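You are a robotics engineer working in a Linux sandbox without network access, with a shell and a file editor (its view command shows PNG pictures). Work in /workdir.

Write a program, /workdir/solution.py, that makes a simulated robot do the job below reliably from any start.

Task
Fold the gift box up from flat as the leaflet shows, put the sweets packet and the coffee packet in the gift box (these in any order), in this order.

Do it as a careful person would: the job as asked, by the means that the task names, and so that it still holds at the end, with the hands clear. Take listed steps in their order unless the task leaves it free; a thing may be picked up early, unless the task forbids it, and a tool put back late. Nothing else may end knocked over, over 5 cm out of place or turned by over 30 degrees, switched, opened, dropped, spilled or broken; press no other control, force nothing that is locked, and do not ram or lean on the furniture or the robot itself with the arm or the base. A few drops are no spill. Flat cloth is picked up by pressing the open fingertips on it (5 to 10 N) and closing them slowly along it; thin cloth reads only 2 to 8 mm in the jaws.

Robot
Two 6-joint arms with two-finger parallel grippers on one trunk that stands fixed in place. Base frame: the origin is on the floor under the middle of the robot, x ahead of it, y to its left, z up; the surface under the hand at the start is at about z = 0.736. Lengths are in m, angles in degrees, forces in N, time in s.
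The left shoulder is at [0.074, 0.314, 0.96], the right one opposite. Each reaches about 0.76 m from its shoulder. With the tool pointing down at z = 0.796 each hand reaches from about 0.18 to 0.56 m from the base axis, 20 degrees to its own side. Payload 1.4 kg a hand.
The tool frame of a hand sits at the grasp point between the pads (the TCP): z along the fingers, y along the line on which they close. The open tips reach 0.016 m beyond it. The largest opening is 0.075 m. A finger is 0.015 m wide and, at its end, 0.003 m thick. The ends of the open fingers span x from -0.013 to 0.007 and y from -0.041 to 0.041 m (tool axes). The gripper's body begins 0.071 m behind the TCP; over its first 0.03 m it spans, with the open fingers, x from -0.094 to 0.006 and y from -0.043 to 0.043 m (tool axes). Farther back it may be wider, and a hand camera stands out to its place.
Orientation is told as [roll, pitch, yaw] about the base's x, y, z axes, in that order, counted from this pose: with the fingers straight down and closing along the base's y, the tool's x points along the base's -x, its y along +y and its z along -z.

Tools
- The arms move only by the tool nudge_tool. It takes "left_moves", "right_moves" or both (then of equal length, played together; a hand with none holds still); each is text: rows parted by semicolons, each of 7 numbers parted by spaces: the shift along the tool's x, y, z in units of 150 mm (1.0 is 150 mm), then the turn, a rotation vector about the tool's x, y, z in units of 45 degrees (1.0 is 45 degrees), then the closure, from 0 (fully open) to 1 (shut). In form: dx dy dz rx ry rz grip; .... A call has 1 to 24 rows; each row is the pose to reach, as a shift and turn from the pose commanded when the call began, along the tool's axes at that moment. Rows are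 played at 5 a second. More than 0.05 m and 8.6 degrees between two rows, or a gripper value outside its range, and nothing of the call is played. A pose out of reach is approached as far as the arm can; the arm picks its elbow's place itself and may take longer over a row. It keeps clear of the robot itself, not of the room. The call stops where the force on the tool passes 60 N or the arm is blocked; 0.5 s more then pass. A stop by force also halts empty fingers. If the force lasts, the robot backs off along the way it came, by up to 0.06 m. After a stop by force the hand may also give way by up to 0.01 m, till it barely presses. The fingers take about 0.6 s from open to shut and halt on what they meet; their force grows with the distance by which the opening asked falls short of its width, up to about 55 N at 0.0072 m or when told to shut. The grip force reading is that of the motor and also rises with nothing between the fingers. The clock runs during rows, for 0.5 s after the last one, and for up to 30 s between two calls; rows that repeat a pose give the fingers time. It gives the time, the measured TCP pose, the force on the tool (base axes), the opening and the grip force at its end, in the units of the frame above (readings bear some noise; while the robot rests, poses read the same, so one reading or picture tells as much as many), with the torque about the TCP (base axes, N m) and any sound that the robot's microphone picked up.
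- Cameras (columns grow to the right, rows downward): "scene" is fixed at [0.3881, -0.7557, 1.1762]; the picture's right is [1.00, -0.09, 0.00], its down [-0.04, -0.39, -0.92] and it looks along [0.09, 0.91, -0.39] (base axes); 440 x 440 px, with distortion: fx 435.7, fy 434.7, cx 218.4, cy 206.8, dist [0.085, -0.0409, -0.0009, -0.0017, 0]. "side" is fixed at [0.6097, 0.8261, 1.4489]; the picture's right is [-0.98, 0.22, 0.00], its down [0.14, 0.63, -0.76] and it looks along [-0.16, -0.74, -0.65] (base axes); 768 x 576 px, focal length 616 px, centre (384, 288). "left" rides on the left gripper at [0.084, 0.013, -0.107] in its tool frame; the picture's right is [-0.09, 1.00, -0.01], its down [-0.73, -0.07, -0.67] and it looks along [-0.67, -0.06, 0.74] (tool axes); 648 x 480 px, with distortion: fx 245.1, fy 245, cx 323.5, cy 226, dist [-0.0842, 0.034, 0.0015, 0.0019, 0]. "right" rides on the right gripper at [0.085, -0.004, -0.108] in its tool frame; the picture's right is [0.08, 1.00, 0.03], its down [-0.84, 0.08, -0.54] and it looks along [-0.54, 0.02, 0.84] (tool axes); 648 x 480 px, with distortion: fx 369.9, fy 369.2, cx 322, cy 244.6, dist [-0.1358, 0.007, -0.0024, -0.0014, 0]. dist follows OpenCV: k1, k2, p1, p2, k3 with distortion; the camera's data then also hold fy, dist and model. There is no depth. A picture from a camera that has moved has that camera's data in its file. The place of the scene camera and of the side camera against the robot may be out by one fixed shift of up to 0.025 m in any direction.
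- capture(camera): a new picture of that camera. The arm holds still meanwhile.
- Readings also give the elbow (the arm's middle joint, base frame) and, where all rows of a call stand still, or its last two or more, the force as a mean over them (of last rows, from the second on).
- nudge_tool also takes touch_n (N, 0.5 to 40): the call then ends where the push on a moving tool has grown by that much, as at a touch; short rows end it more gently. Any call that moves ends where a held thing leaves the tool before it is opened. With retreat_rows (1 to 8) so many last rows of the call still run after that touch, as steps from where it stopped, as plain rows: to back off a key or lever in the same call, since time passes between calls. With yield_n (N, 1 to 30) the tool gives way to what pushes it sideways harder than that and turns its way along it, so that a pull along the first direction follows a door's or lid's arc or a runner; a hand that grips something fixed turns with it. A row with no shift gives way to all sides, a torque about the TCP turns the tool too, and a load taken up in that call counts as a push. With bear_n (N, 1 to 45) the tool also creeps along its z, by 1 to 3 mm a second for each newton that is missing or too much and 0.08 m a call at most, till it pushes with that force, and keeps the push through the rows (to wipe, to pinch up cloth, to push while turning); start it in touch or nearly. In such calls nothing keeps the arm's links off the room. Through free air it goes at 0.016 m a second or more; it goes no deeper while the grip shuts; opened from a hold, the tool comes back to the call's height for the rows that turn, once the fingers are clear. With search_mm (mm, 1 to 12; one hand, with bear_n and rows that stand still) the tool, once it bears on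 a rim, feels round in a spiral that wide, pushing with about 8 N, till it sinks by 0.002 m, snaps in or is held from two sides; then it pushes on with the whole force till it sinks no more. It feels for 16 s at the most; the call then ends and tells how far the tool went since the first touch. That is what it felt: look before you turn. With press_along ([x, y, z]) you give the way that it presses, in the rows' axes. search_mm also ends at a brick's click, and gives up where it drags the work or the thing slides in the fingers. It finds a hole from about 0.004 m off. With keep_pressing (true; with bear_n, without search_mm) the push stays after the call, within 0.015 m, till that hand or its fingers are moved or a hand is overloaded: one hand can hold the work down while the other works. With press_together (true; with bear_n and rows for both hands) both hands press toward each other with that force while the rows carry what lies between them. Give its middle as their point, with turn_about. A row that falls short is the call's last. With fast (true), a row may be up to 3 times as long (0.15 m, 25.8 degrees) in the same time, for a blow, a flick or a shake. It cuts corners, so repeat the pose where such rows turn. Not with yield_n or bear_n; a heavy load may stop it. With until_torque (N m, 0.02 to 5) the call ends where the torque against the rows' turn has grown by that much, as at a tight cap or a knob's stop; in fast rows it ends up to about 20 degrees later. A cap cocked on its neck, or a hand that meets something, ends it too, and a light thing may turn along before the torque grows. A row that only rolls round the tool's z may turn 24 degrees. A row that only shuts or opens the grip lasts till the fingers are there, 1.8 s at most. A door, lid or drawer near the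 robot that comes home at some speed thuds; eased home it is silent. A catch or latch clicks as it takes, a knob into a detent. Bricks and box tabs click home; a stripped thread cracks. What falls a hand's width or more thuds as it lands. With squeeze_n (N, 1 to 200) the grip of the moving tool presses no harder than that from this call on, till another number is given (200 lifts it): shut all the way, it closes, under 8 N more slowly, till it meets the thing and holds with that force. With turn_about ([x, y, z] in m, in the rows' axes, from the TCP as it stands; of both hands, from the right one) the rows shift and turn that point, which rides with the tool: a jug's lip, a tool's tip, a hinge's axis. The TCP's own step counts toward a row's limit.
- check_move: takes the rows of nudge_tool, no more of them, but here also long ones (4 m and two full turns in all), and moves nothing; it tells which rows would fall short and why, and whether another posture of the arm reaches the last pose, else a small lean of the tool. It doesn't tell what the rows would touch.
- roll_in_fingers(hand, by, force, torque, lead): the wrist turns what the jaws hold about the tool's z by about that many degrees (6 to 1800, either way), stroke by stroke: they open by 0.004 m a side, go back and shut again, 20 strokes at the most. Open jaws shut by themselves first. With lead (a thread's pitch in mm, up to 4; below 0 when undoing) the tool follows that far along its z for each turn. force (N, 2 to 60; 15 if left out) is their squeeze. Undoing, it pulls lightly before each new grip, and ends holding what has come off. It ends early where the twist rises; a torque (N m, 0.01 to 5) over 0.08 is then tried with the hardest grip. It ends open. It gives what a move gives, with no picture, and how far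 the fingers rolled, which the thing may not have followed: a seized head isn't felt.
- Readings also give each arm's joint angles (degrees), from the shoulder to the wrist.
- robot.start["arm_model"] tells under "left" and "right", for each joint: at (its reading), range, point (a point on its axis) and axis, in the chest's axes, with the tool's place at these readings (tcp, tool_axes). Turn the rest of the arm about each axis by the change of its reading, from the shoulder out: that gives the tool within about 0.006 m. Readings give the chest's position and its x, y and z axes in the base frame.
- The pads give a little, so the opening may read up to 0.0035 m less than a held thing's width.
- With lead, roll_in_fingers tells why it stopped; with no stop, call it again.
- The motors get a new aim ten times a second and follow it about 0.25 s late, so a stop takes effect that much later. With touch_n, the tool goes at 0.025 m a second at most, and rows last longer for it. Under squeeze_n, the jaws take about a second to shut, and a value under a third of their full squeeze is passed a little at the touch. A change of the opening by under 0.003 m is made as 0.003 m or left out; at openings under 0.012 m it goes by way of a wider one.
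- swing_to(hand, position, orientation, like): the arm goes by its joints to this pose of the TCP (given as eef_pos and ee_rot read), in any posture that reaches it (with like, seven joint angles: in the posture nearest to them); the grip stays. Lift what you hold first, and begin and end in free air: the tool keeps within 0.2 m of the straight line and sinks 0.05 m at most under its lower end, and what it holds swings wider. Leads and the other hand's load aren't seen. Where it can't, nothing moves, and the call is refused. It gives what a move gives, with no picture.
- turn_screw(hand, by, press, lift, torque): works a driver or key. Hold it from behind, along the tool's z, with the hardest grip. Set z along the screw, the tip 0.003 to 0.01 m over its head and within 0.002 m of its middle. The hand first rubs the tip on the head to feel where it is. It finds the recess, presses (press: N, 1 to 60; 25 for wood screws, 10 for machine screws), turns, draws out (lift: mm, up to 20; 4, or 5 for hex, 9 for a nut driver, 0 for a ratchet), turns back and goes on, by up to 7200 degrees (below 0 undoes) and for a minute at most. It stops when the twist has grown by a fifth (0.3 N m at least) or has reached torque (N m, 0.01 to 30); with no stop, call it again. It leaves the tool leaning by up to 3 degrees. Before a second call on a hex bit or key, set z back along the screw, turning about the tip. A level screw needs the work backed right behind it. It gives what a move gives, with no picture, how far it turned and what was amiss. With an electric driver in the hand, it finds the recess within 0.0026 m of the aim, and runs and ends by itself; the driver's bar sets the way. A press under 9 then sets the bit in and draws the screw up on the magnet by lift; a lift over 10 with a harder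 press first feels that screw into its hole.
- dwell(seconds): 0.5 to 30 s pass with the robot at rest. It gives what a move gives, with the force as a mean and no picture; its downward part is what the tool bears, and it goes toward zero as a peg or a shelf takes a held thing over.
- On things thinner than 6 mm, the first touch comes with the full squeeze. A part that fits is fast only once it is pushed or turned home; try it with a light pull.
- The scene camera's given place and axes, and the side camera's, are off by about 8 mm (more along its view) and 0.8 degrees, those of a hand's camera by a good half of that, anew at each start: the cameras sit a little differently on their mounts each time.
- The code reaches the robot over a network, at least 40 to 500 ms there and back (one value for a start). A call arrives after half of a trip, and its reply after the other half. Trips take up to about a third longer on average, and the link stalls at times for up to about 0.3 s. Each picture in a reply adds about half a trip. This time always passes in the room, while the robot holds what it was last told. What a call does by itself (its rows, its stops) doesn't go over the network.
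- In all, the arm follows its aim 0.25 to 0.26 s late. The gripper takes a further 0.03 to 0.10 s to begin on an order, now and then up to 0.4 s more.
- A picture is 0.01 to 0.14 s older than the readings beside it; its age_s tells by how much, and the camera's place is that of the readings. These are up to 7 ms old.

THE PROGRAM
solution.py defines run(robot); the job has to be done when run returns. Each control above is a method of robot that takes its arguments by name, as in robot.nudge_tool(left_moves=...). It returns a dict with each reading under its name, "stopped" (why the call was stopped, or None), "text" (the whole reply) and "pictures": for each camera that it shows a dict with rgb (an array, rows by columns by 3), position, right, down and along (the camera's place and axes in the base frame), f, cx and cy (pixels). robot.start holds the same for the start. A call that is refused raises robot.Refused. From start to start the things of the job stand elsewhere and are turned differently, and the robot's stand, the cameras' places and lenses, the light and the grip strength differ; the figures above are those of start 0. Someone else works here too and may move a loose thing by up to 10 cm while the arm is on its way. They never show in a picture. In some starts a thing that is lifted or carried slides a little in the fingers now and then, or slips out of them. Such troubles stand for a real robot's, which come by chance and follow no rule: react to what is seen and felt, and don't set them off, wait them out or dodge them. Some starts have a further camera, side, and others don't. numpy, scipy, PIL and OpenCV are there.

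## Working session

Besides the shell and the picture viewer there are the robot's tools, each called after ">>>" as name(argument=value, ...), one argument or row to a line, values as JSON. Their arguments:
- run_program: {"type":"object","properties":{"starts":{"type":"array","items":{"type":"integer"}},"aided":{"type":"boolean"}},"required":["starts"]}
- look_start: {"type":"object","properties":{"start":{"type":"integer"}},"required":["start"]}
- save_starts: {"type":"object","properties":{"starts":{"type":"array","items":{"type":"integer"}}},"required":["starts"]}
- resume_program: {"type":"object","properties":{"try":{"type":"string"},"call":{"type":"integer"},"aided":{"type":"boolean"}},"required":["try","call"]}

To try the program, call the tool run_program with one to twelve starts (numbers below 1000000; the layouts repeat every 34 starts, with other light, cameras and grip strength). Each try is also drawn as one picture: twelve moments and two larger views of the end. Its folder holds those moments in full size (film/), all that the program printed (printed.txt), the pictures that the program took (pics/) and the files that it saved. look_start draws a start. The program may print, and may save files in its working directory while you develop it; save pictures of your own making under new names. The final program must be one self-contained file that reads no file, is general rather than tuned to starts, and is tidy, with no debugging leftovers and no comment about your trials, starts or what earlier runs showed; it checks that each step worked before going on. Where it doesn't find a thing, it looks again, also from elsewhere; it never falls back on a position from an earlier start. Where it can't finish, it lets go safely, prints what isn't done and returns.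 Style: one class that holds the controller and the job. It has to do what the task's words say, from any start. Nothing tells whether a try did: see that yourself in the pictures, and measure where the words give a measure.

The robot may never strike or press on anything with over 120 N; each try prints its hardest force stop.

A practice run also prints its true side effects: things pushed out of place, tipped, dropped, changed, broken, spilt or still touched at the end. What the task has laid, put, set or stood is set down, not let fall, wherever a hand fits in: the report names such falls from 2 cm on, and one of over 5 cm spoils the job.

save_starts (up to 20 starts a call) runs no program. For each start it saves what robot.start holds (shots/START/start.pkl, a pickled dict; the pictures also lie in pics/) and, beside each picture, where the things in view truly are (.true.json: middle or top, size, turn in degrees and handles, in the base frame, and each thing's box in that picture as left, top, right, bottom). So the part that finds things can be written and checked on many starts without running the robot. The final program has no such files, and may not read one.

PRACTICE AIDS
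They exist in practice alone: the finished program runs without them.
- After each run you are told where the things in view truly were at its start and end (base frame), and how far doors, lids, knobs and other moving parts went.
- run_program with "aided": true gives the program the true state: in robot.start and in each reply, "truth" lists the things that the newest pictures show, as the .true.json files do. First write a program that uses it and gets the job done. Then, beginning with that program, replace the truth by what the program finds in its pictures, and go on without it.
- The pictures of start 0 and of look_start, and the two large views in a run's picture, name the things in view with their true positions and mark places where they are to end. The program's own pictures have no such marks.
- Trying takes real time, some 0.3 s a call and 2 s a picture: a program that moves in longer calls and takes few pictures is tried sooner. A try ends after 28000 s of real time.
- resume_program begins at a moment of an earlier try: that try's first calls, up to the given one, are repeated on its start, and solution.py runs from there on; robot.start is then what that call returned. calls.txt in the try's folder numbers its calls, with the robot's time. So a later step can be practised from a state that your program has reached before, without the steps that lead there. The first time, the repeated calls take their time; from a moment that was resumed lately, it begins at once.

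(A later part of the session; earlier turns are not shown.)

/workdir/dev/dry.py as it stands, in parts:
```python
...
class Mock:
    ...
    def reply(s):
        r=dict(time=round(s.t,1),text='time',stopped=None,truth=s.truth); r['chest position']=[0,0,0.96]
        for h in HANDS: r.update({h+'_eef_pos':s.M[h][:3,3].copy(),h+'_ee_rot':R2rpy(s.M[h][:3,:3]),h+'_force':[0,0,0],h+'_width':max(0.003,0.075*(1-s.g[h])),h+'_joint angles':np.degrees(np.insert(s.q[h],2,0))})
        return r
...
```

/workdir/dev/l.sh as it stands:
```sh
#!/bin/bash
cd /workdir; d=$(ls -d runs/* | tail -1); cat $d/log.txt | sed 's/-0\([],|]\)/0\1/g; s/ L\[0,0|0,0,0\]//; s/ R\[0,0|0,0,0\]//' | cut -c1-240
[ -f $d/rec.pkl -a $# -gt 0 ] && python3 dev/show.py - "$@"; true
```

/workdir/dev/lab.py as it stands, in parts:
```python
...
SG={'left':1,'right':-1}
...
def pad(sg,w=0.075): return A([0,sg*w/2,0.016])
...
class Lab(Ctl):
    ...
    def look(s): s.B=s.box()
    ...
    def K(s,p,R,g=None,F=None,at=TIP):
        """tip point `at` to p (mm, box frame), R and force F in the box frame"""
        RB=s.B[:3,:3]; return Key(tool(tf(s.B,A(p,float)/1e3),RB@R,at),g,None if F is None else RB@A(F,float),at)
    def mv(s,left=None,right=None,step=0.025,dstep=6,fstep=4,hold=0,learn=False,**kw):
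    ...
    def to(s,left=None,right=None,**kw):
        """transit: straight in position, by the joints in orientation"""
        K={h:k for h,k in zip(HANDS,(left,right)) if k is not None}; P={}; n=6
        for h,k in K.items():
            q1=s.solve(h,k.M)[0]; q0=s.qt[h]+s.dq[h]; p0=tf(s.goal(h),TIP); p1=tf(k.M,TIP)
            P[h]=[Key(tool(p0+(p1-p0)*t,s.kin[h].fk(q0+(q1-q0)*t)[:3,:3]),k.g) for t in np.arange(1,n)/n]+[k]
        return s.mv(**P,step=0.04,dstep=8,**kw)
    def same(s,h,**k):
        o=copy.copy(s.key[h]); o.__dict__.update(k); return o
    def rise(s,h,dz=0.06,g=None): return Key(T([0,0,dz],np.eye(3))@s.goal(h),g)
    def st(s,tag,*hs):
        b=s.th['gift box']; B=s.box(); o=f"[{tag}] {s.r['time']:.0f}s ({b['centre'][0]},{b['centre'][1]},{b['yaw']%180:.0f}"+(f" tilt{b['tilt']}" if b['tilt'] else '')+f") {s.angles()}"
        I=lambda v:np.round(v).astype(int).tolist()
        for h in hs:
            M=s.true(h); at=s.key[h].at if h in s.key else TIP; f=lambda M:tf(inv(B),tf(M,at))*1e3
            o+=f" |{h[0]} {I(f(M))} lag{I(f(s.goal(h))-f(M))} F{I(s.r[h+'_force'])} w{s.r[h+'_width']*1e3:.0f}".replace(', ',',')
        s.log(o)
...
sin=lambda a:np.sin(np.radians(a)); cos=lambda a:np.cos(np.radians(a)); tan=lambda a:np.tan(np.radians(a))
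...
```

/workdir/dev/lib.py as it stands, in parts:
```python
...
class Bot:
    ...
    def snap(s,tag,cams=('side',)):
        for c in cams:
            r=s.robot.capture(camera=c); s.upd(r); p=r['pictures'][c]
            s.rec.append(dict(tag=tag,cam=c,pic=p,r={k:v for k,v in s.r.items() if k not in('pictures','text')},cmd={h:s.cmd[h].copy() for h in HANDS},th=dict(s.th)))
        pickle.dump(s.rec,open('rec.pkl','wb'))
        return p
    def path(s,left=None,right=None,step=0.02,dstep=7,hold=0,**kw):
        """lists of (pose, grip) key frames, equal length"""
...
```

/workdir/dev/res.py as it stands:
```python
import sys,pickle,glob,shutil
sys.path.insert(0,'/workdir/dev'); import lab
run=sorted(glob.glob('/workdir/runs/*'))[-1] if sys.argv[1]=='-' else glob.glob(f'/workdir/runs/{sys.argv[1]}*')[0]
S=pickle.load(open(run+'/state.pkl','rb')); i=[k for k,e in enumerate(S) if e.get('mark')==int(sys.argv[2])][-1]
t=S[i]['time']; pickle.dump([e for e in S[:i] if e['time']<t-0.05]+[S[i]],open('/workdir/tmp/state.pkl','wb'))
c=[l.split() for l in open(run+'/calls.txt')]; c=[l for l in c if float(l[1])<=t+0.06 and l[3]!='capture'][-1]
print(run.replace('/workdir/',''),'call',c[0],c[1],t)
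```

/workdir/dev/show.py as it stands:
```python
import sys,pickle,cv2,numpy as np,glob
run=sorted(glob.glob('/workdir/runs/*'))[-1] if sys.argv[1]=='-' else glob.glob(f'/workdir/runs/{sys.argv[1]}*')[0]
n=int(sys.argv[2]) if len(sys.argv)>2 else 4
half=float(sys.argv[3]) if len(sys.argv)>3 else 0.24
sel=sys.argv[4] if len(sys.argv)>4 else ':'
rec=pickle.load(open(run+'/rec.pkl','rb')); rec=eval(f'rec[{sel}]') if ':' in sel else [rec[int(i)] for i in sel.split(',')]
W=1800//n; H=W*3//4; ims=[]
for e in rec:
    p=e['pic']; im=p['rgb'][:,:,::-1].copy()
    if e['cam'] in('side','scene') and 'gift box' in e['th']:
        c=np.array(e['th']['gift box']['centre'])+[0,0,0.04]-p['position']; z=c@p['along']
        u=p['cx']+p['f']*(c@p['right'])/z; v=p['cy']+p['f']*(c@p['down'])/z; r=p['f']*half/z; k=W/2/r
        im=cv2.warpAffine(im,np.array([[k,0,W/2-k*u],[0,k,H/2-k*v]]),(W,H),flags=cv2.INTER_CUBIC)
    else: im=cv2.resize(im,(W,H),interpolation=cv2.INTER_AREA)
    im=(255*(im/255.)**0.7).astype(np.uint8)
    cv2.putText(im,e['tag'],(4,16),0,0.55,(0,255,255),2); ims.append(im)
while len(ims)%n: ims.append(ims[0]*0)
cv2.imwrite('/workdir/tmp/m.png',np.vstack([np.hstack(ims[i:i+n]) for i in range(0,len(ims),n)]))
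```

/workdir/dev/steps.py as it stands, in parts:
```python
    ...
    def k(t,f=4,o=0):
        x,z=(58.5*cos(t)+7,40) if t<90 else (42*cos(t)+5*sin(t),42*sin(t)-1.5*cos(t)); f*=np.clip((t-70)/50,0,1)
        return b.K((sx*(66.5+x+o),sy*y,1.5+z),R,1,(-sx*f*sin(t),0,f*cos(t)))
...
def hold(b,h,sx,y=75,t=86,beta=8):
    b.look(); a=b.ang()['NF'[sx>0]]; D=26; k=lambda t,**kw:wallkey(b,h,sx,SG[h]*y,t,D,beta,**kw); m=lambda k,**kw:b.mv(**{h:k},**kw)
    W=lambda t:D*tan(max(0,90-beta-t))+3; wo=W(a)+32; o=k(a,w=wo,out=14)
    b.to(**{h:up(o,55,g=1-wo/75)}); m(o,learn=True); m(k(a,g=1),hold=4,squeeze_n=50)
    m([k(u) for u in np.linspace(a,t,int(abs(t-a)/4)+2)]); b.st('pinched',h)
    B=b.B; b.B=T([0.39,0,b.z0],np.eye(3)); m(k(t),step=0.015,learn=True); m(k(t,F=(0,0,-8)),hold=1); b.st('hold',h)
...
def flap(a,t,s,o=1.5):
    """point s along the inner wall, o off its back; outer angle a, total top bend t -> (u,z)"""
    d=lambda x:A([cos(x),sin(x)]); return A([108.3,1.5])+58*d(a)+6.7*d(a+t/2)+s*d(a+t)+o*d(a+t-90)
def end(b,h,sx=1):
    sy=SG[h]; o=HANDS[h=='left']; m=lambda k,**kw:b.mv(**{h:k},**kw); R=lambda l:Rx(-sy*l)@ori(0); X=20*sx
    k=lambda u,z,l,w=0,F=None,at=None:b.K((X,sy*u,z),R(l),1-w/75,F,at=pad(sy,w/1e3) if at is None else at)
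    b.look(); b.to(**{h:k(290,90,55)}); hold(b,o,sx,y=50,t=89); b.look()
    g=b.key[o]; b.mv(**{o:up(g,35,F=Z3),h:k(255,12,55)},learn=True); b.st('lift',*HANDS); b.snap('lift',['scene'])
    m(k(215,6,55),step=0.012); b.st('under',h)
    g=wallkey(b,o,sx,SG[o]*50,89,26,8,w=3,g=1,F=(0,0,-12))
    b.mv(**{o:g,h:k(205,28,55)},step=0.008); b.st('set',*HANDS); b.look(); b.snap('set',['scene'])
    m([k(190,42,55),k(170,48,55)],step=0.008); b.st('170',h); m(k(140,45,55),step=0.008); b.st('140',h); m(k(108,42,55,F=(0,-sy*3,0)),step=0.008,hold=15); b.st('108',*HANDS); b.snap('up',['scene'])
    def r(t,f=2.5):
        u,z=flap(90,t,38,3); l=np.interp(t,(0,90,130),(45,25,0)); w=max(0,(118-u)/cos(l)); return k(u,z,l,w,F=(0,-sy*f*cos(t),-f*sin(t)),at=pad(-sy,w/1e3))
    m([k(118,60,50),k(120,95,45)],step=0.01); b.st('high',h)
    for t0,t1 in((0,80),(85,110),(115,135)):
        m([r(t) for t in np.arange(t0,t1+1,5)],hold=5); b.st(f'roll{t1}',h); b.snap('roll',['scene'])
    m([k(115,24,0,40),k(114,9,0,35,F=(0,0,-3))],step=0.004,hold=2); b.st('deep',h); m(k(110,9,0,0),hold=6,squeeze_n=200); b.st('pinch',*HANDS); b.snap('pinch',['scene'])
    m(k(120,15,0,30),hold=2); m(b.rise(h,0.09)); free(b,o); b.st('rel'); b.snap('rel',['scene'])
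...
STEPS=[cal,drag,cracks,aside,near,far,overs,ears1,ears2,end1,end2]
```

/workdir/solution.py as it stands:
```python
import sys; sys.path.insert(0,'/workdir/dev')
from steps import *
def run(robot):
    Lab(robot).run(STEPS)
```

>>> resume_program(
  try="runs/035_start4",
  call=173,
  aided=true,
)

```text
start 4: the program ran to its end; ended at 421 s after 62 calls; force stops 0; side effects: none; picture: runs/037_start4/film.png
truly, at the start (base frame, m): gift box middle [0.407, -0.094, 0.732], turned -87.0 degrees; sweets packet middle [0.253, 0.223, 0.745], turned -95.0 degrees; gift box inside top [0.411, -0.094, 0.734], turned -87.0 degrees; coffee packet middle [0.424, -0.394, 0.749], turned 28.0 degrees; gift box left front ear middle [0.306, 0.036, 0.732], turned to 0.0 degrees (shut 90.0, open 0.0); gift box left outer wall middle [0.4, 0.044, 0.732], turned to 0.0 degrees (shut 90.0, open 0.0); gift box left wall top middle [0.398, 0.076, 0.732], turned to 0.0 degrees (shut 90.0, open 0.0); gift box left inner wall middle [0.397, 0.108, 0.732], turned to 0.0 degrees (shut 90.0, open 0.0); gift box front wall middle [0.311, -0.099, 0.732], turned to 0.0 degrees (shut 90.0, open 0.0); gift box right front ear middle [0.319, -0.233, 0.732], turned to 0.0 degrees (shut 90.0, open 0.0); gift box right wall top middle [0.415, -0.263, 0.732], turned to 0.0 degrees (shut 90.0, open 0.0); gift box left back ear middle [0.494, 0.045, 0.732], turned to 0.0 degrees (shut 90.0, open 0.0); gift box right outer wall middle [0.414, -0.231, 0.732], turned to 0.0 degrees (shut 90.0, open 0.0); gift box right inner wall middle [0.417, -0.295, 0.732], turned to 0.0 degrees (shut 90.0, open 0.0); gift box back wall middle [0.502, -0.089, 0.732], turned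 to 0.0 degrees (shut 90.0, open 0.0); gift box right back ear middle [0.508, -0.224, 0.732], turned to 0.0 degrees (shut 90.0, open 0.0)
truly, at the end (base frame, m): gift box middle [0.375, -0.005, 0.732], turned -92.0 degrees; sweets packet middle [0.335, 0.421, 0.745], turned -95.0 degrees; gift box inside top [0.379, -0.005, 0.734], turned -92.0 degrees; coffee packet middle [0.424, -0.393, 0.749], turned 28.0 degrees; gift box left inner wall middle [0.379, 0.112, 0.794], turned to 56.9 degrees (shut 90.0, open 0.0); gift box left back ear middle [0.428, 0.098, 0.769], turned to 89.4 degrees (shut 90.0, open 0.0); gift box left wall top middle [0.38, 0.139, 0.78], turned to 52.2 degrees (shut 90.0, open 0.0); gift box back wall middle [0.452, -0.008, 0.759], turned to 67.5 degrees (shut 90.0, open 0.0); gift box right back ear middle [0.42, -0.112, 0.769], turned to 89.5 degrees (shut 90.0, open 0.0); gift box left outer wall middle [0.38, 0.122, 0.755], turned to 50.3 degrees (shut 90.0, open 0.0); gift box left front ear middle [0.338, 0.103, 0.763], turned to 86.4 degrees (shut 90.0, open 0.0); gift box right inner wall middle [0.37, -0.122, 0.793], turned to 58.8 degrees (shut 90.0, open 0.0); gift box right wall top middle [0.369, -0.15, 0.78], turned to 50.5 degrees (shut 90.0, open 0.0); gift box right outer wall middle [0.37, -0.132, 0.755], turned to 50.3 degrees (shut 90.0, open 0.0); gift box right front ear middle [0.33, -0.111, 0.763], turned to 85.7 degrees (shut 90.0, open 0.0); gift box front wall middle [0.305, -0.002, 0.761], turned to 82.8 degrees (shut 90.0, open 0.0)
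truly, parts that move: gift box left front ear turns from 90 (shut) to 0 (open) degrees: 0 at the start, -16.1 to 150.4 on the way, 86.4 at the end; gift box left outer wall turns from 90 (shut) to 0 (open) degrees: 0 at the start, 0 to 90.4 on the way, 50.3 at the end; gift box left wall top turns from 90 (shut) to 0 (open) degrees: 0 at the start, 0 to 98.1 on the way, 52.2 at the end; gift box left inner wall turns from 90 (shut) to 0 (open) degrees: 0 at the start, 0 to 111.8 on the way, 56.9 at the end; gift box front wall turns from 90 (shut) to 0 (open) degrees: 0 at the start, 0 to 144.2 on the way, 82.8 at the end; gift box right front ear turns from 90 (shut) to 0 (open) degrees: 0 at the start, -16.1 to 149 on the way, 85.7 at the end; gift box right wall top turns from 90 (shut) to 0 (open) degrees: 0 at the start, 0 to 98.2 on the way, 50.5 at the end; gift box left back ear turns from 90 (shut) to 0 (open) degrees: 0 at the start, 0 to 156.9 on the way, 89.4 at the end
```

```bash
cd /workdir; dev/l.sh 4 0.2 -8: | grep -v 'ik short' | grep -v '^\[\(170\|140\|high\|pinched\)\]'
```

```text
resumed 319.5 319.5
== 9 end1
[hold] 332s (0.39,0.0,90) W[82,88] L[86,90|0,0,0] R[85,91|0,0,0] |l [65,49,32] lag[2,1,2] F[-2,0,9] w2
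[lift] 334s (0.389,0.002,89 tilt10) W[82,77] L[86,90|0,0,0] R[85,91|1,0,0] |l [67,48,62] lag[1,1,7] F[1,-1,-3] w2 |r [25,-258,12] lag[0,1,0] F[1,-2,3] w0
[under] 336s (0.388,0.003,89 tilt10) W[82,76] L[86,90|0,0,0] R[85,91|1,0,0] |r [25,-220,2] lag[-1,2,4] F[4,-3,-4] w0
[set] 337s (0.38,0.009,90) W[82,86] L[86,90|0,0,0] R[85,91|11,6,6] |l [66,47,31] lag[11,-6,3] F[2,2,16] w2 |r [29,-218,24] lag[0,4,4] F[5,-5,-4] w0
[108] 346s (0.38,0.009,90) W[81,86] L[86,90|0,0,0] R[91,92|90,1,1] |l [66,47,31] lag[11,-6,3] F[2,0,16] w2 |r [23,-108,41] lag[-3,0,1] F[6,-6,-3] w0
[roll80] 353s (0.38,0.009,90) W[81,86] L[86,90|0,0,0] R[93,93|90,56,13] |r [24,-63,78] lag[-4,-4,-4] F[-7,-2,4] w58
[roll110] 356s (0.38,0.009,90) W[84,86] L[86,90|0,0,0] R[92,91|87,84,14] |r [24,-63,58] lag[-4,-3,-5] F[-7,-2,4] w55
[roll135] 358s (0.38,0.009,90) W[85,86] L[86,90|0,0,0] R[89,91|87,86,44] |r [25,-72,37] lag[-5,-1,0] F[0,2,4] w45
   gap 15 [9, 9]
[deep] 361s (0.38,0.009,90) W[86,86] L[86,90|0,0,0] R[90,90|90,98,52] |r [25,-111,16] lag[-5,-3,-7] F[0,1,8] w34
[pinch] 363s (0.38,0.009,90) W[84,86] L[86,90|1,0,0] R[90,90|90,71,109] |l [66,47,31] lag[11,-6,3] F[2,1,16] w2 |r [26,-105,17] lag[-6,-5,-8] F[6,4,2] w8
[rel] 369s (0.372,0.008,91) W[84,84] L[86,90|0,0,0] R[90,90|90,70,107]
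== 10 end2
[hold] 383s (0.391,0.004,90) W[84,88] L[86,90|0,0,0] R[90,90|90,70,106] |r [67,-53,33] lag[0,-1,1] F[0,2,10] w2
[lift] 385s (0.39,0.002,91 tilt5) W[84,84] L[86,90|1,0,0] R[90,90|90,70,106] |l [23,253,13] lag[4,3,-1] F[-7,-3,2] w0 |r [68,-51,61] lag[-2,-1,8] F[-1,1,-4] w2
[under] 387s (0.389,-0.002,90 tilt4) W[84,83] L[86,90|1,0,0] R[90,90|90,70,106] |l [20,222,0] lag[6,-1,6] F[5,5,-5] w0
[set] 388s (0.386,-0.005,90) W[84,87] L[86,90|12,7,6] R[90,90|90,70,106] |l [21,218,22] lag[4,-4,6] F[6,4,-5] w0 |r [66,-50,33] lag[6,9,1] F[2,-2,14] w2
[108] 397s (0.386,-0.005,90) W[83,87] L[90,90|90,1,1] R[86,90|52,51,62] |l [19,111,42] lag[1,-3,0] F[5,5,-2] w0 |r [66,-50,33] lag[6,9,1] F[2,-2,16] w2
[roll80] 404s (0.386,-0.005,90) W[83,87] L[90,90|90,51,14] R[86,90|52,51,62] |l [20,67,79] lag[0,0,-5] F[-6,2,4] w58
[roll110] 407s (0.386,-0.005,90) W[84,87] L[89,90|86,89,12] R[86,90|52,51,62] |l [19,67,53] lag[1,-1,0] F[-8,3,3] w55
[roll135] 410s (0.386,-0.005,90) W[85,87] L[89,90|88,94,30] R[86,90|52,51,62] |l [21,74,37] lag[-1,-1,0] F[-2,-2,5] w46
[deep] 413s (0.386,-0.005,89) W[86,87] L[90,90|89,98,53] R[86,90|52,51,62] |l [21,115,13] lag[-1,-1,-4] F[0,-1,7] w34
[pinch] 415s (0.387,-0.005,89) W[85,87] L[90,90|90,68,112] R[86,90|52,51,62] |l [21,109,14] lag[-2,1,-5] F[7,-6,2] w8 |r [66,-50,32] lag[5,9,2] F[0,-1,14] w2
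[rel] 421s (0.375,-0.005,88) W[83,68] L[86,89|50,52,57] R[86,90|50,50,59]
```

```bash
cd /workdir; python3 - <<'E'
s=open('dev/steps.py').read()
s=s.replace("b.st('pinch',*HANDS); b.snap('pinch',['scene'])","b.st('pinch',h); m(b.same(h),hold=8,squeeze_n=6); b.st('soft',h); m(k(108,6,0,0,F=(0,0,-15)),hold=5); b.st('down',h); b.snap('pinch',['scene'])")
open('dev/steps.py','w').write(s)
E
python3 dev/dry.py -
```

```text
resumed 319.5 319.5
== 9 end1
== 10 end2
```

>>> resume_program(
  try="runs/035_start4",
  call=173,
  aided=true,
)

```text
start 4: the program ran to its end; ended at 433 s after 66 calls; force stops 0; side effects: none; picture: runs/038_start4/film.png
truly, at the start (base frame, m): gift box middle [0.407, -0.094, 0.732], turned -87.0 degrees; sweets packet middle [0.253, 0.223, 0.745], turned -95.0 degrees; gift box inside top [0.411, -0.094, 0.734], turned -87.0 degrees; coffee packet middle [0.424, -0.394, 0.749], turned 28.0 degrees; gift box left front ear middle [0.306, 0.036, 0.732], turned to 0.0 degrees (shut 90.0, open 0.0); gift box left outer wall middle [0.4, 0.044, 0.732], turned to 0.0 degrees (shut 90.0, open 0.0); gift box left wall top middle [0.398, 0.076, 0.732], turned to 0.0 degrees (shut 90.0, open 0.0); gift box left inner wall middle [0.397, 0.108, 0.732], turned to 0.0 degrees (shut 90.0, open 0.0); gift box front wall middle [0.311, -0.099, 0.732], turned to 0.0 degrees (shut 90.0, open 0.0); gift box right front ear middle [0.319, -0.233, 0.732], turned to 0.0 degrees (shut 90.0, open 0.0); gift box right wall top middle [0.415, -0.263, 0.732], turned to 0.0 degrees (shut 90.0, open 0.0); gift box left back ear middle [0.494, 0.045, 0.732], turned to 0.0 degrees (shut 90.0, open 0.0); gift box right outer wall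 middle [0.414, -0.231, 0.732], turned to 0.0 degrees (shut 90.0, open 0.0); gift box right inner wall middle [0.417, -0.295, 0.732], turned to 0.0 degrees (shut 90.0, open 0.0); gift box back wall middle [0.502, -0.089, 0.732], turned to 0.0 degrees (shut 90.0, open 0.0); gift box right back ear middle [0.508, -0.224, 0.732], turned to 0.0 degrees (shut 90.0, open 0.0)
truly, at the end (base frame, m): gift box middle [0.378, -0.003, 0.732], turned -91.0 degrees; sweets packet middle [0.335, 0.421, 0.745], turned -95.0 degrees; gift box inside top [0.382, -0.003, 0.734], turned -91.0 degrees; coffee packet middle [0.424, -0.393, 0.749], turned 28.0 degrees; gift box left inner wall middle [0.38, 0.112, 0.791], turned to 63.4 degrees (shut 90.0, open 0.0); gift box left wall top middle [0.381, 0.14, 0.781], turned to 51.5 degrees (shut 90.0, open 0.0); gift box left back ear middle [0.42, 0.103, 0.763], turned to 86.7 degrees (shut 90.0, open 0.0); gift box back wall middle [0.447, -0.005, 0.761], turned to 84.0 degrees (shut 90.0, open 0.0); gift box left outer wall middle [0.381, 0.123, 0.755], turned to 51.4 degrees (shut 90.0, open 0.0); gift box right back ear middle [0.415, -0.109, 0.763], turned to 89.6 degrees (shut 90.0, open 0.0); gift box right wall top middle [0.375, -0.108, 0.791], turned to 77.1 degrees (shut 90.0, open 0.0); gift box left front ear middle [0.341, 0.104, 0.762], turned to 86.7 degrees (shut 90.0, open 0.0); gift box right inner wall middle [0.376, -0.105, 0.763], turned to 102.0 degrees (shut 90.0, open 0.0); gift box right outer wall middle [0.375, -0.112, 0.761], turned to 89.6 degrees (shut 90.0, open 0.0); gift box right front ear middle [0.337, -0.107, 0.762], turned to 89.6 degrees (shut 90.0, open 0.0); gift box front wall middle [0.309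, -0.002, 0.761], turned to 86.0 degrees (shut 90.0, open 0.0)
truly, parts that move: gift box left front ear turns from 90 (shut) to 0 (open) degrees: 0 at the start, 0 to 92.9 on the way, 86.7 at the end; gift box left outer wall turns from 90 (shut) to 0 (open) degrees: 0 at the start, 0 to 90.7 on the way, 51.4 at the end; gift box left wall top turns from 90 (shut) to 0 (open) degrees: 0 at the start, 0 to 98.1 on the way, 51.5 at the end; gift box left inner wall turns from 90 (shut) to 0 (open) degrees: 0 at the start, 0 to 111.1 on the way, 63.4 at the end; gift box front wall turns from 90 (shut) to 0 (open) degrees: 0 at the start, 0 to 86.1 on the way, 86 at the end; gift box right front ear turns from 90 (shut) to 0 (open) degrees: 0 at the start, 0 to 92.9 on the way, 89.6 at the end; gift box right wall top turns from 90 (shut) to 0 (open) degrees: 0 at the start, 0 to 98.7 on the way, 77.1 at the end; gift box left back ear turns from 90 (shut) to 0 (open) degrees: 0 at the start, 0 to 97.4 on the way, 86.7 at the end
```

```bash
cd /workdir; dev/l.sh 4 0.2 -8: | grep -v 'ik short' | grep -v '^\[\(170\|140\|high\|pinched\|hold\|lift\|under\|set\|108\|roll80\|roll110\)\]'
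```

```text
resumed 319.5 319.5
== 9 end1
[roll135] 358s (0.381,0.009,90) W[85,86] L[86,90|0,0,0] R[89,90|87,89,41] |r [23,-72,36] lag[-4,-1,1] F[-1,2,4] w45
   gap 15 [9, 9]
[deep] 361s (0.381,0.009,90) W[86,86] L[86,90|0,0,0] R[90,90|90,99,50] |r [24,-110,15] lag[-5,-4,-6] F[2,2,9] w36
[pinch] 363s (0.381,0.009,90) W[85,86] L[86,90|1,0,0] R[90,90|90,69,112] |r [25,-105,17] lag[-6,-5,-8] F[8,6,2] w8
[soft] 366s (0.381,0.009,90) W[85,86] L[86,90|1,0,0] R[90,90|90,70,110] |r [24,-105,16] lag[-5,-5,-7] F[0,1,4] w9
[down] 368s (0.381,0.009,90) W[85,86] L[86,90|1,0,0] R[90,90|90,75,105] |r [23,-104,13] lag[-4,-4,-7] F[-3,-3,21] w9
[rel] 375s (0.375,0.009,92) W[85,84] L[86,90|1,0,0] R[90,90|90,76,103]
== 10 end2
[roll135] 415s (0.384,-0.006,89) W[85,87] L[89,90|87,90,34] R[90,90|90,77,102] |l [22,74,37] lag[-3,-1,0] F[0,-2,4] w45
[deep] 419s (0.384,-0.006,89) W[86,87] L[90,90|89,98,53] R[90,90|90,77,102] |l [21,114,12] lag[-2,0,-3] F[1,-1,7] w34
[pinch] 421s (0.384,-0.006,89) W[86,87] L[90,90|90,69,111] R[90,90|90,77,102] |l [22,109,14] lag[-3,1,-5] F[6,-4,2] w9
[soft] 423s (0.384,-0.006,89) W[86,87] L[90,90|90,69,111] R[90,90|90,77,102] |l [20,107,13] lag[-1,3,-4] F[2,-1,5] w9
[down] 426s (0.384,-0.006,89) W[86,87] L[90,90|90,70,110] R[90,90|90,77,102] |l [19,107,10] lag[0,1,-4] F[-2,2,21] w9
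[rel] 432s (0.378,-0.003,89) W[86,84] L[87,87|51,52,63] R[90,90|90,77,102]
```

```bash
cd /workdir
cat >> dev/steps.py <<'E'
def probe(b):
    h='right'; sy=-1; m=lambda k,**kw:b.mv(**{h:k},**kw)
    b.to(left=b.K((0,280,150),ori(0)))
    b.to(right=b.K((0,-75,75),ori(-70),0)); m(b.K((0,-70,25),ori(-70),0),hold=3); b.snap('in',['right']); m(b.K((0,-75,85),ori(-70),0))
    R=ori(90); k=lambda z,f=0:b.K((0,sy*105,z),R,0.3,(0,0,-f))
    b.to(right=k(85)); m(k(68),learn=True); b.st('above',h)
    for f in(5,10,20,30,42): m(k(62,f),hold=3); b.st(f'f{f}',h)
    m(k(85)); b.st('off')
    b.to(right=b.K((0,-75,75),ori(-70),0)); m(b.K((0,-70,25),ori(-70),0),hold=3); b.snap('in',['right'])
STEPS.append(probe)
E
python3 dev/res.py 038 11; python3 dev/dry.py -
```

```text
runs/038_start4 call 238 432.3 432.3
resumed 432.3 432.3
== 11 probe
```

>>> resume_program(
  try="runs/038_start4",
  call=238,
  aided=true,
)

```text
start 4: the program ran to its end; ended at 470 s after 18 calls; force stops 0; side effects: giftbox right roll is still touched; picture: runs/039_start4/film.png
truly, at the start (base frame, m): gift box middle [0.407, -0.094, 0.732], turned -87.0 degrees; sweets packet middle [0.253, 0.223, 0.745], turned -95.0 degrees; gift box inside top [0.411, -0.094, 0.734], turned -87.0 degrees; coffee packet middle [0.424, -0.394, 0.749], turned 28.0 degrees; gift box left front ear middle [0.306, 0.036, 0.732], turned to 0.0 degrees (shut 90.0, open 0.0); gift box left outer wall middle [0.4, 0.044, 0.732], turned to 0.0 degrees (shut 90.0, open 0.0); gift box left wall top middle [0.398, 0.076, 0.732], turned to 0.0 degrees (shut 90.0, open 0.0); gift box left inner wall middle [0.397, 0.108, 0.732], turned to 0.0 degrees (shut 90.0, open 0.0); gift box front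 wall middle [0.311, -0.099, 0.732], turned to 0.0 degrees (shut 90.0, open 0.0); gift box right front ear middle [0.319, -0.233, 0.732], turned to 0.0 degrees (shut 90.0, open 0.0); gift box right wall top middle [0.415, -0.263, 0.732], turned to 0.0 degrees (shut 90.0, open 0.0); gift box left back ear middle [0.494, 0.045, 0.732], turned to 0.0 degrees (shut 90.0, open 0.0); gift box right outer wall middle [0.414, -0.231, 0.732], turned to 0.0 degrees (shut 90.0, open 0.0); gift box right inner wall middle [0.417, -0.295, 0.732], turned to 0.0 degrees (shut 90.0, open 0.0); gift box back wall middle [0.502, -0.089, 0.732], turned to 0.0 degrees (shut 90.0, open 0.0); gift box right back ear middle [0.508, -0.224, 0.732], turned to 0.0 degrees (shut 90.0, open 0.0)
truly, at the end (base frame, m): gift box middle [0.377, -0.006, 0.732], turned -91.0 degrees; sweets packet middle [0.335, 0.421, 0.745], turned -95.0 degrees; gift box inside top [0.381, -0.006, 0.734], turned -91.0 degrees; coffee packet middle [0.424, -0.393, 0.749], turned 28.0 degrees; gift box right wall top middle [0.374, -0.111, 0.79], turned to 93.3 degrees (shut 90.0, open 0.0); gift box right inner wall middle [0.374, -0.107, 0.761], turned to 86.0 degrees (shut 90.0, open 0.0); gift box right outer wall middle [0.374, -0.114, 0.761], turned to 89.5 degrees (shut 90.0, open 0.0); gift box right back ear middle [0.412, -0.112, 0.761], turned to 89.6 degrees (shut 90.0, open 0.0); gift box right front ear middle [0.337, -0.11, 0.761], turned to 89.6 degrees (shut 90.0, open 0.0); gift box back wall middle [0.445, -0.007, 0.761], turned to 87.1 degrees (shut 90.0, open 0.0); gift box front wall middle [0.309, -0.004, 0.761], turned to 87.8 degrees (shut 90.0, open 0.0); gift box left back ear middle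 [0.418, 0.1, 0.761], turned to 86.7 degrees (shut 90.0, open 0.0); gift box left wall top middle [0.38, 0.138, 0.781], turned to 51.5 degrees (shut 90.0, open 0.0); gift box left front ear middle [0.341, 0.102, 0.761], turned to 86.6 degrees (shut 90.0, open 0.0); gift box left inner wall middle [0.379, 0.11, 0.791], turned to 63.4 degrees (shut 90.0, open 0.0); gift box left outer wall middle [0.38, 0.121, 0.755], turned to 51.2 degrees (shut 90.0, open 0.0)
truly, parts that move: gift box left front ear turns from 90 (shut) to 0 (open) degrees: 0 at the start, 0 to 92.9 on the way, 86.6 at the end; gift box left outer wall turns from 90 (shut) to 0 (open) degrees: 0 at the start, 0 to 90.7 on the way, 51.2 at the end; gift box left wall top turns from 90 (shut) to 0 (open) degrees: 0 at the start, 0 to 98.1 on the way, 51.5 at the end; gift box left inner wall turns from 90 (shut) to 0 (open) degrees: 0 at the start, 0 to 111.1 on the way, 63.4 at the end; gift box front wall turns from 90 (shut) to 0 (open) degrees: 0 at the start, 0 to 87.8 on the way, 87.8 at the end; gift box right front ear turns from 90 (shut) to 0 (open) degrees: 0 at the start, 0 to 92.9 on the way, 89.6 at the end; gift box right wall top turns from 90 (shut) to 0 (open) degrees: 0 at the start, 0 to 98.7 on the way, 93.3 at the end; gift box left back ear turns from 90 (shut) to 0 (open) degrees: 0 at the start, 0 to 97.4 on the way, 86.7 at the end
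```

```bash
cd /workdir; dev/l.sh 2 0.2
```

```text
resumed 432.3 432.3
== 11 probe
   !! heard: click, click
[above] 450s (0.377,-0.005,89) W[88,87] L[87,87|51,52,63] R[90,90|90,84,95] |r [2,-104,73] lag[-1,1,-5] F[1,0,3] w52
[f5] 452s (0.377,-0.005,89) W[88,87] L[87,87|51,52,63] R[90,90|90,85,94] |r [-1,-103,62] lag[1,0,0] F[0,0,10] w52
[f10] 454s (0.377,-0.005,89) W[88,87] L[87,87|51,52,63] R[90,90|90,85,94] |r [-1,-103,61] lag[2,0,1] F[2,2,14] w52
[f20] 455s (0.377,-0.005,89) W[88,87] L[87,87|51,52,63] R[90,90|90,89,91] |r [-2,-103,60] lag[2,0,2] F[0,1,23] w52
[f30] 457s (0.377,-0.005,89) W[88,87] L[87,87|51,52,63] R[90,90|90,90,90] |r [-5,-105,54] lag[6,2,8] F[-1,2,30] w52
[f42] 459s (0.377,-0.005,89) W[88,87] L[87,87|51,52,63] R[90,90|90,90,90] |r [-7,-105,53] lag[7,2,9] F[0,1,40] w52
[off] 462s (0.377,-0.006,89) W[88,87] L[87,87|51,52,63] R[90,90|90,90,89]
```

View /workdir/tmp/m.png

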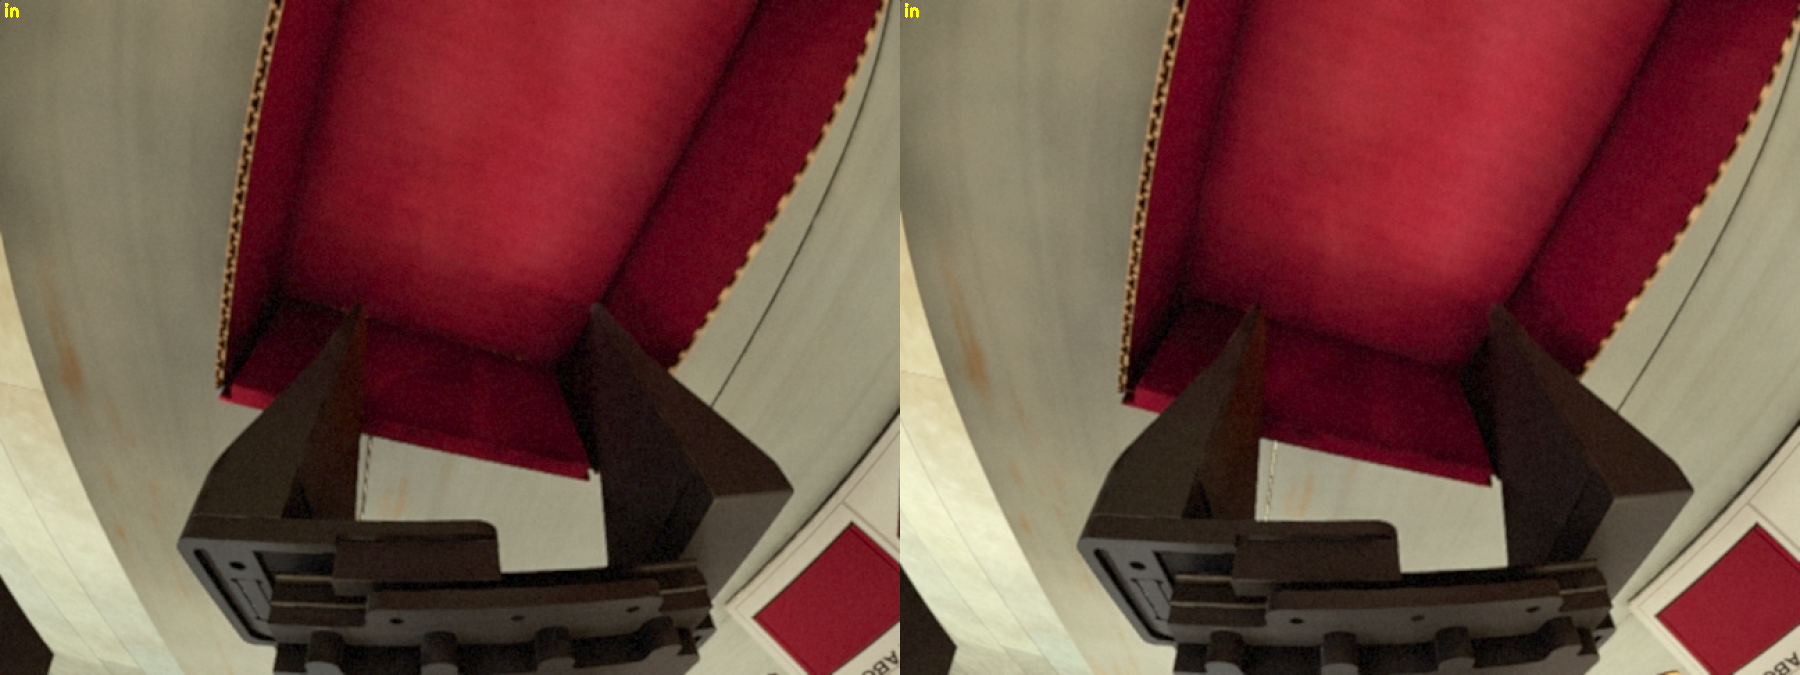

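```bash
cd /workdir; python3 - <<'E'
import sys,pickle; sys.path.insert(0,'dev')
from lab import *
S=pickle.load(open('runs/039_start4/state.pkl','rb'))
for e in S:
    if 432<e['time']<452: th=e['d']['th']; print(e['time'],[th[k]['now'] for k in('right outer wall','right wall top','right inner wall','front wall','back wall')],np.round(e['d']['cmd']['right'][:3,3],3))
E
python3 - <<'E'
import cv2,glob
best=None
im=cv2.imread('/workdir/start0/pics/000_scene.png'); print(im.shape)
E
```

```text
432.3 [89.6, 77.1, 102.0, 86.0, 84.0] [ 0.457 -0.045  0.86 ]
434.2 [89.6, 77.1, 102.0, 86.0, 84.0] [ 0.457 -0.045  0.86 ]
440.5 [89.6, 77.1, 102.0, 86.0, 84.0] [ 0.381 -0.074  0.83 ]
442.3 [89.5, 83.8, 95.4, 87.6, 87.0] [ 0.371 -0.067  0.766]
443.8 [89.5, 83.8, 95.4, 87.7, 87.0] [ 0.383 -0.079  0.847]
449.3 [89.5, 83.8, 95.4, 87.7, 87.0] [ 0.375 -0.098  0.838]
450.2 [89.5, 83.8, 95.4, 87.7, 87.0] [ 0.377 -0.112  0.807]
451.8 [89.5, 85.4, 93.9, 87.8, 87.0] [ 0.365 -0.108  0.785]
(440, 440, 3)
```

```bash
cd /workdir
cat >> dev/steps.py <<'E'
def reroll(b,h,X=20):
    sy=SG[h]; m=lambda k,**kw:b.mv(**{h:k},**kw); R=lambda l:Rx(-sy*l)@ori(0); b.look()
    k=lambda u,z,l,w=0,F=None,at=None:b.K((X,sy*u,z),R(l),1-w/75,F,at=pad(sy,w/1e3) if at is None else at)
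    def r(t,f=2.5):
        u,z=flap(90,t,38,3); l=np.interp(t,(0,90,130),(45,25,0)); w=max(0,(116-u)/cos(l)); return k(u,z,l,w,F=(0,-sy*f*cos(t),-f*sin(t)),at=pad(-sy,w/1e3))
    b.to(**{h:k(150,120,20)}); m([k(185,100,45,60),k(175,32,45,60)]); m([k(140,32,45,60),k(112,40,40,60)],step=0.01); b.st('up',h)
    m([r(t) for t in np.arange(90,136,5)]); m([k(115,24,0,40),k(114,14,0,35,F=(0,0,-3))],step=0.004,hold=2); b.st('deep',h)
    return k,m
def prep(b):
    b.mv(right=b.rise('right',0.08)); hold(b,'right',1,y=60,t=90); reroll(b,'left')
def exp(b):
    h='left'; sy=1; X=20; m=lambda k,**kw:b.mv(**{h:k},**kw); R=lambda l:Rx(-sy*l)@ori(0)
    k=lambda u,z,l,w=0,F=None,at=None:b.K((X,sy*u,z),R(l),1-w/75,F,at=pad(sy,w/1e3) if at is None else at)
    for N in(6,10,15,20):
        m(k(105,18,0,0),hold=12,squeeze_n=N); b.st(f'sq{N}',h); b.log(b.r[h+'_grasp_force'])
    for f in(10,20,30,40):
        m(k(105,16,0,0,F=(0,0,-f)),hold=3); b.st(f'f{f}',h)
    m(k(105,14,0,0,F=(0,0,-2)),fstep=10); m([b.same(h,g=1-w/75) for w in np.linspace(5,16,22)]); b.st('slow',h); m(b.same(h,g=0.6),hold=3); b.st('open',h)
STEPS+=[prep,exp]
E
python3 dev/res.py 039 12; python3 dev/dry.py -
```

```text
runs/039_start4 call 255 469.9 469.9
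    Lab(robot).run(STEPS)
    ~~~~~~~~~~~~~~^^^^^^^
  File "/workdir/dev/lab.py", line 123, in run
    f=steps[s.step]; s.log('==',s.step,f.__name__); s.look(); f(s); s.step+=1; s.keep(s.step)
                                                              ~^^^
  File "/workdir/dev/steps.py", line 122, in exp
    m(k(105,18,0,0),hold=12,squeeze_n=N); b.st(f'sq{N}',h); b.log(b.r[h+'_grasp_force'])
                                                                  ~~~^^^^^^^^^^^^^^^^^^
KeyError: 'left_grasp_force'

resumed 469.9 469.9
== 12 prep
== 13 exp
```

```bash
cd /workdir; sed -i "s/h+'_force':\[0,0,0\],/h+'_force':[0,0,0],h+'_grasp_force':0,/" dev/dry.py; python3 dev/dry.py -
```

```text
resumed 469.9 469.9
== 12 prep
== 13 exp
0
0
0
0
```

>>> resume_program(
  try="runs/039_start4",
  call=255,
  aided=true,
)

```text
start 4: the program ran to its end; ended at 525 s after 23 calls; force stops 0; side effects: giftbox back is still touched; picture: runs/040_start4/film.png
truly, at the start (base frame, m): gift box middle [0.407, -0.094, 0.732], turned -87.0 degrees; sweets packet middle [0.253, 0.223, 0.745], turned -95.0 degrees; gift box inside top [0.411, -0.094, 0.734], turned -87.0 degrees; coffee packet middle [0.424, -0.394, 0.749], turned 28.0 degrees; gift box left front ear middle [0.306, 0.036, 0.732], turned to 0.0 degrees (shut 90.0, open 0.0); gift box left outer wall middle [0.4, 0.044, 0.732], turned to 0.0 degrees (shut 90.0, open 0.0); gift box left wall top middle [0.398, 0.076, 0.732], turned to 0.0 degrees (shut 90.0, open 0.0); gift box left inner wall middle [0.397, 0.108, 0.732], turned to 0.0 degrees (shut 90.0, open 0.0); gift box front wall middle [0.311, -0.099, 0.732], turned to 0.0 degrees (shut 90.0, open 0.0); gift box right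 front ear middle [0.319, -0.233, 0.732], turned to 0.0 degrees (shut 90.0, open 0.0); gift box right wall top middle [0.415, -0.263, 0.732], turned to 0.0 degrees (shut 90.0, open 0.0); gift box left back ear middle [0.494, 0.045, 0.732], turned to 0.0 degrees (shut 90.0, open 0.0); gift box right outer wall middle [0.414, -0.231, 0.732], turned to 0.0 degrees (shut 90.0, open 0.0); gift box right inner wall middle [0.417, -0.295, 0.732], turned to 0.0 degrees (shut 90.0, open 0.0); gift box back wall middle [0.502, -0.089, 0.732], turned to 0.0 degrees (shut 90.0, open 0.0); gift box right back ear middle [0.508, -0.224, 0.732], turned to 0.0 degrees (shut 90.0, open 0.0)
truly, at the end (base frame, m): gift box middle [0.391, -0.001, 0.732], turned -91.0 degrees; sweets packet middle [0.335, 0.421, 0.745], turned -95.0 degrees; gift box inside top [0.395, -0.001, 0.734], turned -91.0 degrees; coffee packet middle [0.424, -0.393, 0.749], turned 28.0 degrees; gift box left inner wall middle [0.392, 0.1, 0.763], turned to 102.9 degrees (shut 90.0, open 0.0); gift box left outer wall middle [0.392, 0.107, 0.761], turned to 89.7 degrees (shut 90.0, open 0.0); gift box left wall top middle [0.392, 0.104, 0.791], turned to 76.2 degrees (shut 90.0, open 0.0); gift box right back ear middle [0.428, -0.107, 0.76], turned to 89.6 degrees (shut 90.0, open 0.0); gift box left front ear middle [0.356, 0.104, 0.76], turned to 89.6 degrees (shut 90.0, open 0.0); gift box back wall middle [0.458, -0.002, 0.761], turned to 89.2 degrees (shut 90.0, open 0.0); gift box right inner wall middle [0.391, -0.103, 0.761], turned to 86.0 degrees (shut 90.0, open 0.0); gift box right wall top middle [0.39, -0.106, 0.79], turned to 93.3 degrees (shut 90.0, open 0.0); gift box right outer wall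 middle [0.39, -0.11, 0.761], turned to 89.5 degrees (shut 90.0, open 0.0); gift box right front ear middle [0.354, -0.106, 0.76], turned to 89.6 degrees (shut 90.0, open 0.0); gift box front wall middle [0.325, -0.001, 0.761], turned to 90.1 degrees (shut 90.0, open 0.0); leaflet middle [0.789, -0.086, 0.863], turned -83.0 degrees
truly, parts that move: gift box left front ear turns from 90 (shut) to 0 (open) degrees: 0 at the start, 0 to 95.7 on the way, 89.6 at the end; gift box left outer wall turns from 90 (shut) to 0 (open) degrees: 0 at the start, 0 to 90.3 on the way, 89.7 at the end; gift box left wall top turns from 90 (shut) to 0 (open) degrees: 0 at the start, 0 to 76.2 on the way, 76.2 at the end; gift box left inner wall turns from 90 (shut) to 0 (open) degrees: 0 at the start, 0 to 108.1 on the way, 102.9 at the end; gift box front wall turns from 90 (shut) to 0 (open) degrees: 0 at the start, 0 to 90.1 on the way, 90.1 at the end; gift box right front ear turns from 90 (shut) to 0 (open) degrees: 0 at the start, 0 to 89.6 on the way, 89.6 at the end; gift box right wall top turns from 90 (shut) to 0 (open) degrees: 0 at the start, 0 to 93.3 on the way, 93.3 at the end; gift box left back ear turns from 90 (shut) to 0 (open) degrees: 0 at the start, 0 to 89.8 on the way, 89.6 at the end
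```

```bash
cd /workdir; dev/l.sh | sed 's/ R\[[^]]*\]//'
```

```text
resumed 469.9 469.9
== 12 prep
[pinched] 481s (0.375,-0.008,88) W[88,89] L[87,87|51,52,63] |r [67,-57,34] lag[1,-2,0] F[7,2,0] w2
[hold] 483s (0.391,-0.001,90) W[88,90] L[87,87|51,52,63] |r [66,-60,31] lag[0,2,3] F[4,2,11] w2
[up] 490s (0.391,-0.001,90) W[88,90] L[88,89|76,52,63] |l [19,119,32] lag[1,-7,8] F[0,2,-4] w60
[deep] 496s (0.391,-0.001,90) W[90,90] L[90,90|88,70,83] |l [20,117,14] lag[0,-3,0] F[-2,-1,6] w36
== 13 exp
[sq6] 499s (0.392,-0.001,89) W[90,89] L[90,90|90,72,108] |l [19,109,15] lag[-1,-4,3] F[3,-3,0] w9
4.0
[sq10] 503s (0.391,-0.001,90) W[90,89] L[90,90|90,72,108] |l [18,107,16] lag[2,-2,2] F[-6,3,-3] w9
29.1
[sq15] 506s (0.391,-0.001,90) W[90,89] L[90,90|90,72,108] |l [18,107,16] lag[2,-2,2] F[-5,4,-4] w9
29.2
[sq20] 509s (0.391,-0.001,90) W[90,89] L[90,90|90,72,108] |l [18,107,16] lag[2,-2,2] F[-2,2,-3] w9
28.7
[f10] 511s (0.391,-0.001,90) W[90,89] L[90,90|90,72,108] |l [19,108,12] lag[1,-3,4] F[2,-1,13] w9
[f20] 513s (0.391,-0.001,90) W[90,89] L[90,90|90,72,108] |l [17,108,10] lag[3,-3,6] F[2,-1,23] w9
[f30] 515s (0.391,-0.001,90) W[90,89] L[90,90|90,72,108] |l [14,110,5] lag[6,-5,11] F[-1,-1,29] w9
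[f40] 516s (0.391,-0.001,90) W[90,89] L[90,90|90,72,108] |l [12,111,2] lag[7,-6,14] F[-2,-1,36] w9
[slow] 524s (0.391,-0.001,90) W[90,89] L[90,90|90,76,103] |l [18,105,13] lag[1,0,1] F[-2,1,5] w15
[open] 525s (0.391,-0.001,89) W[90,89] L[90,90|90,76,103] |l [18,106,13] lag[1,-1,1] F[-7,3,4] w30
```

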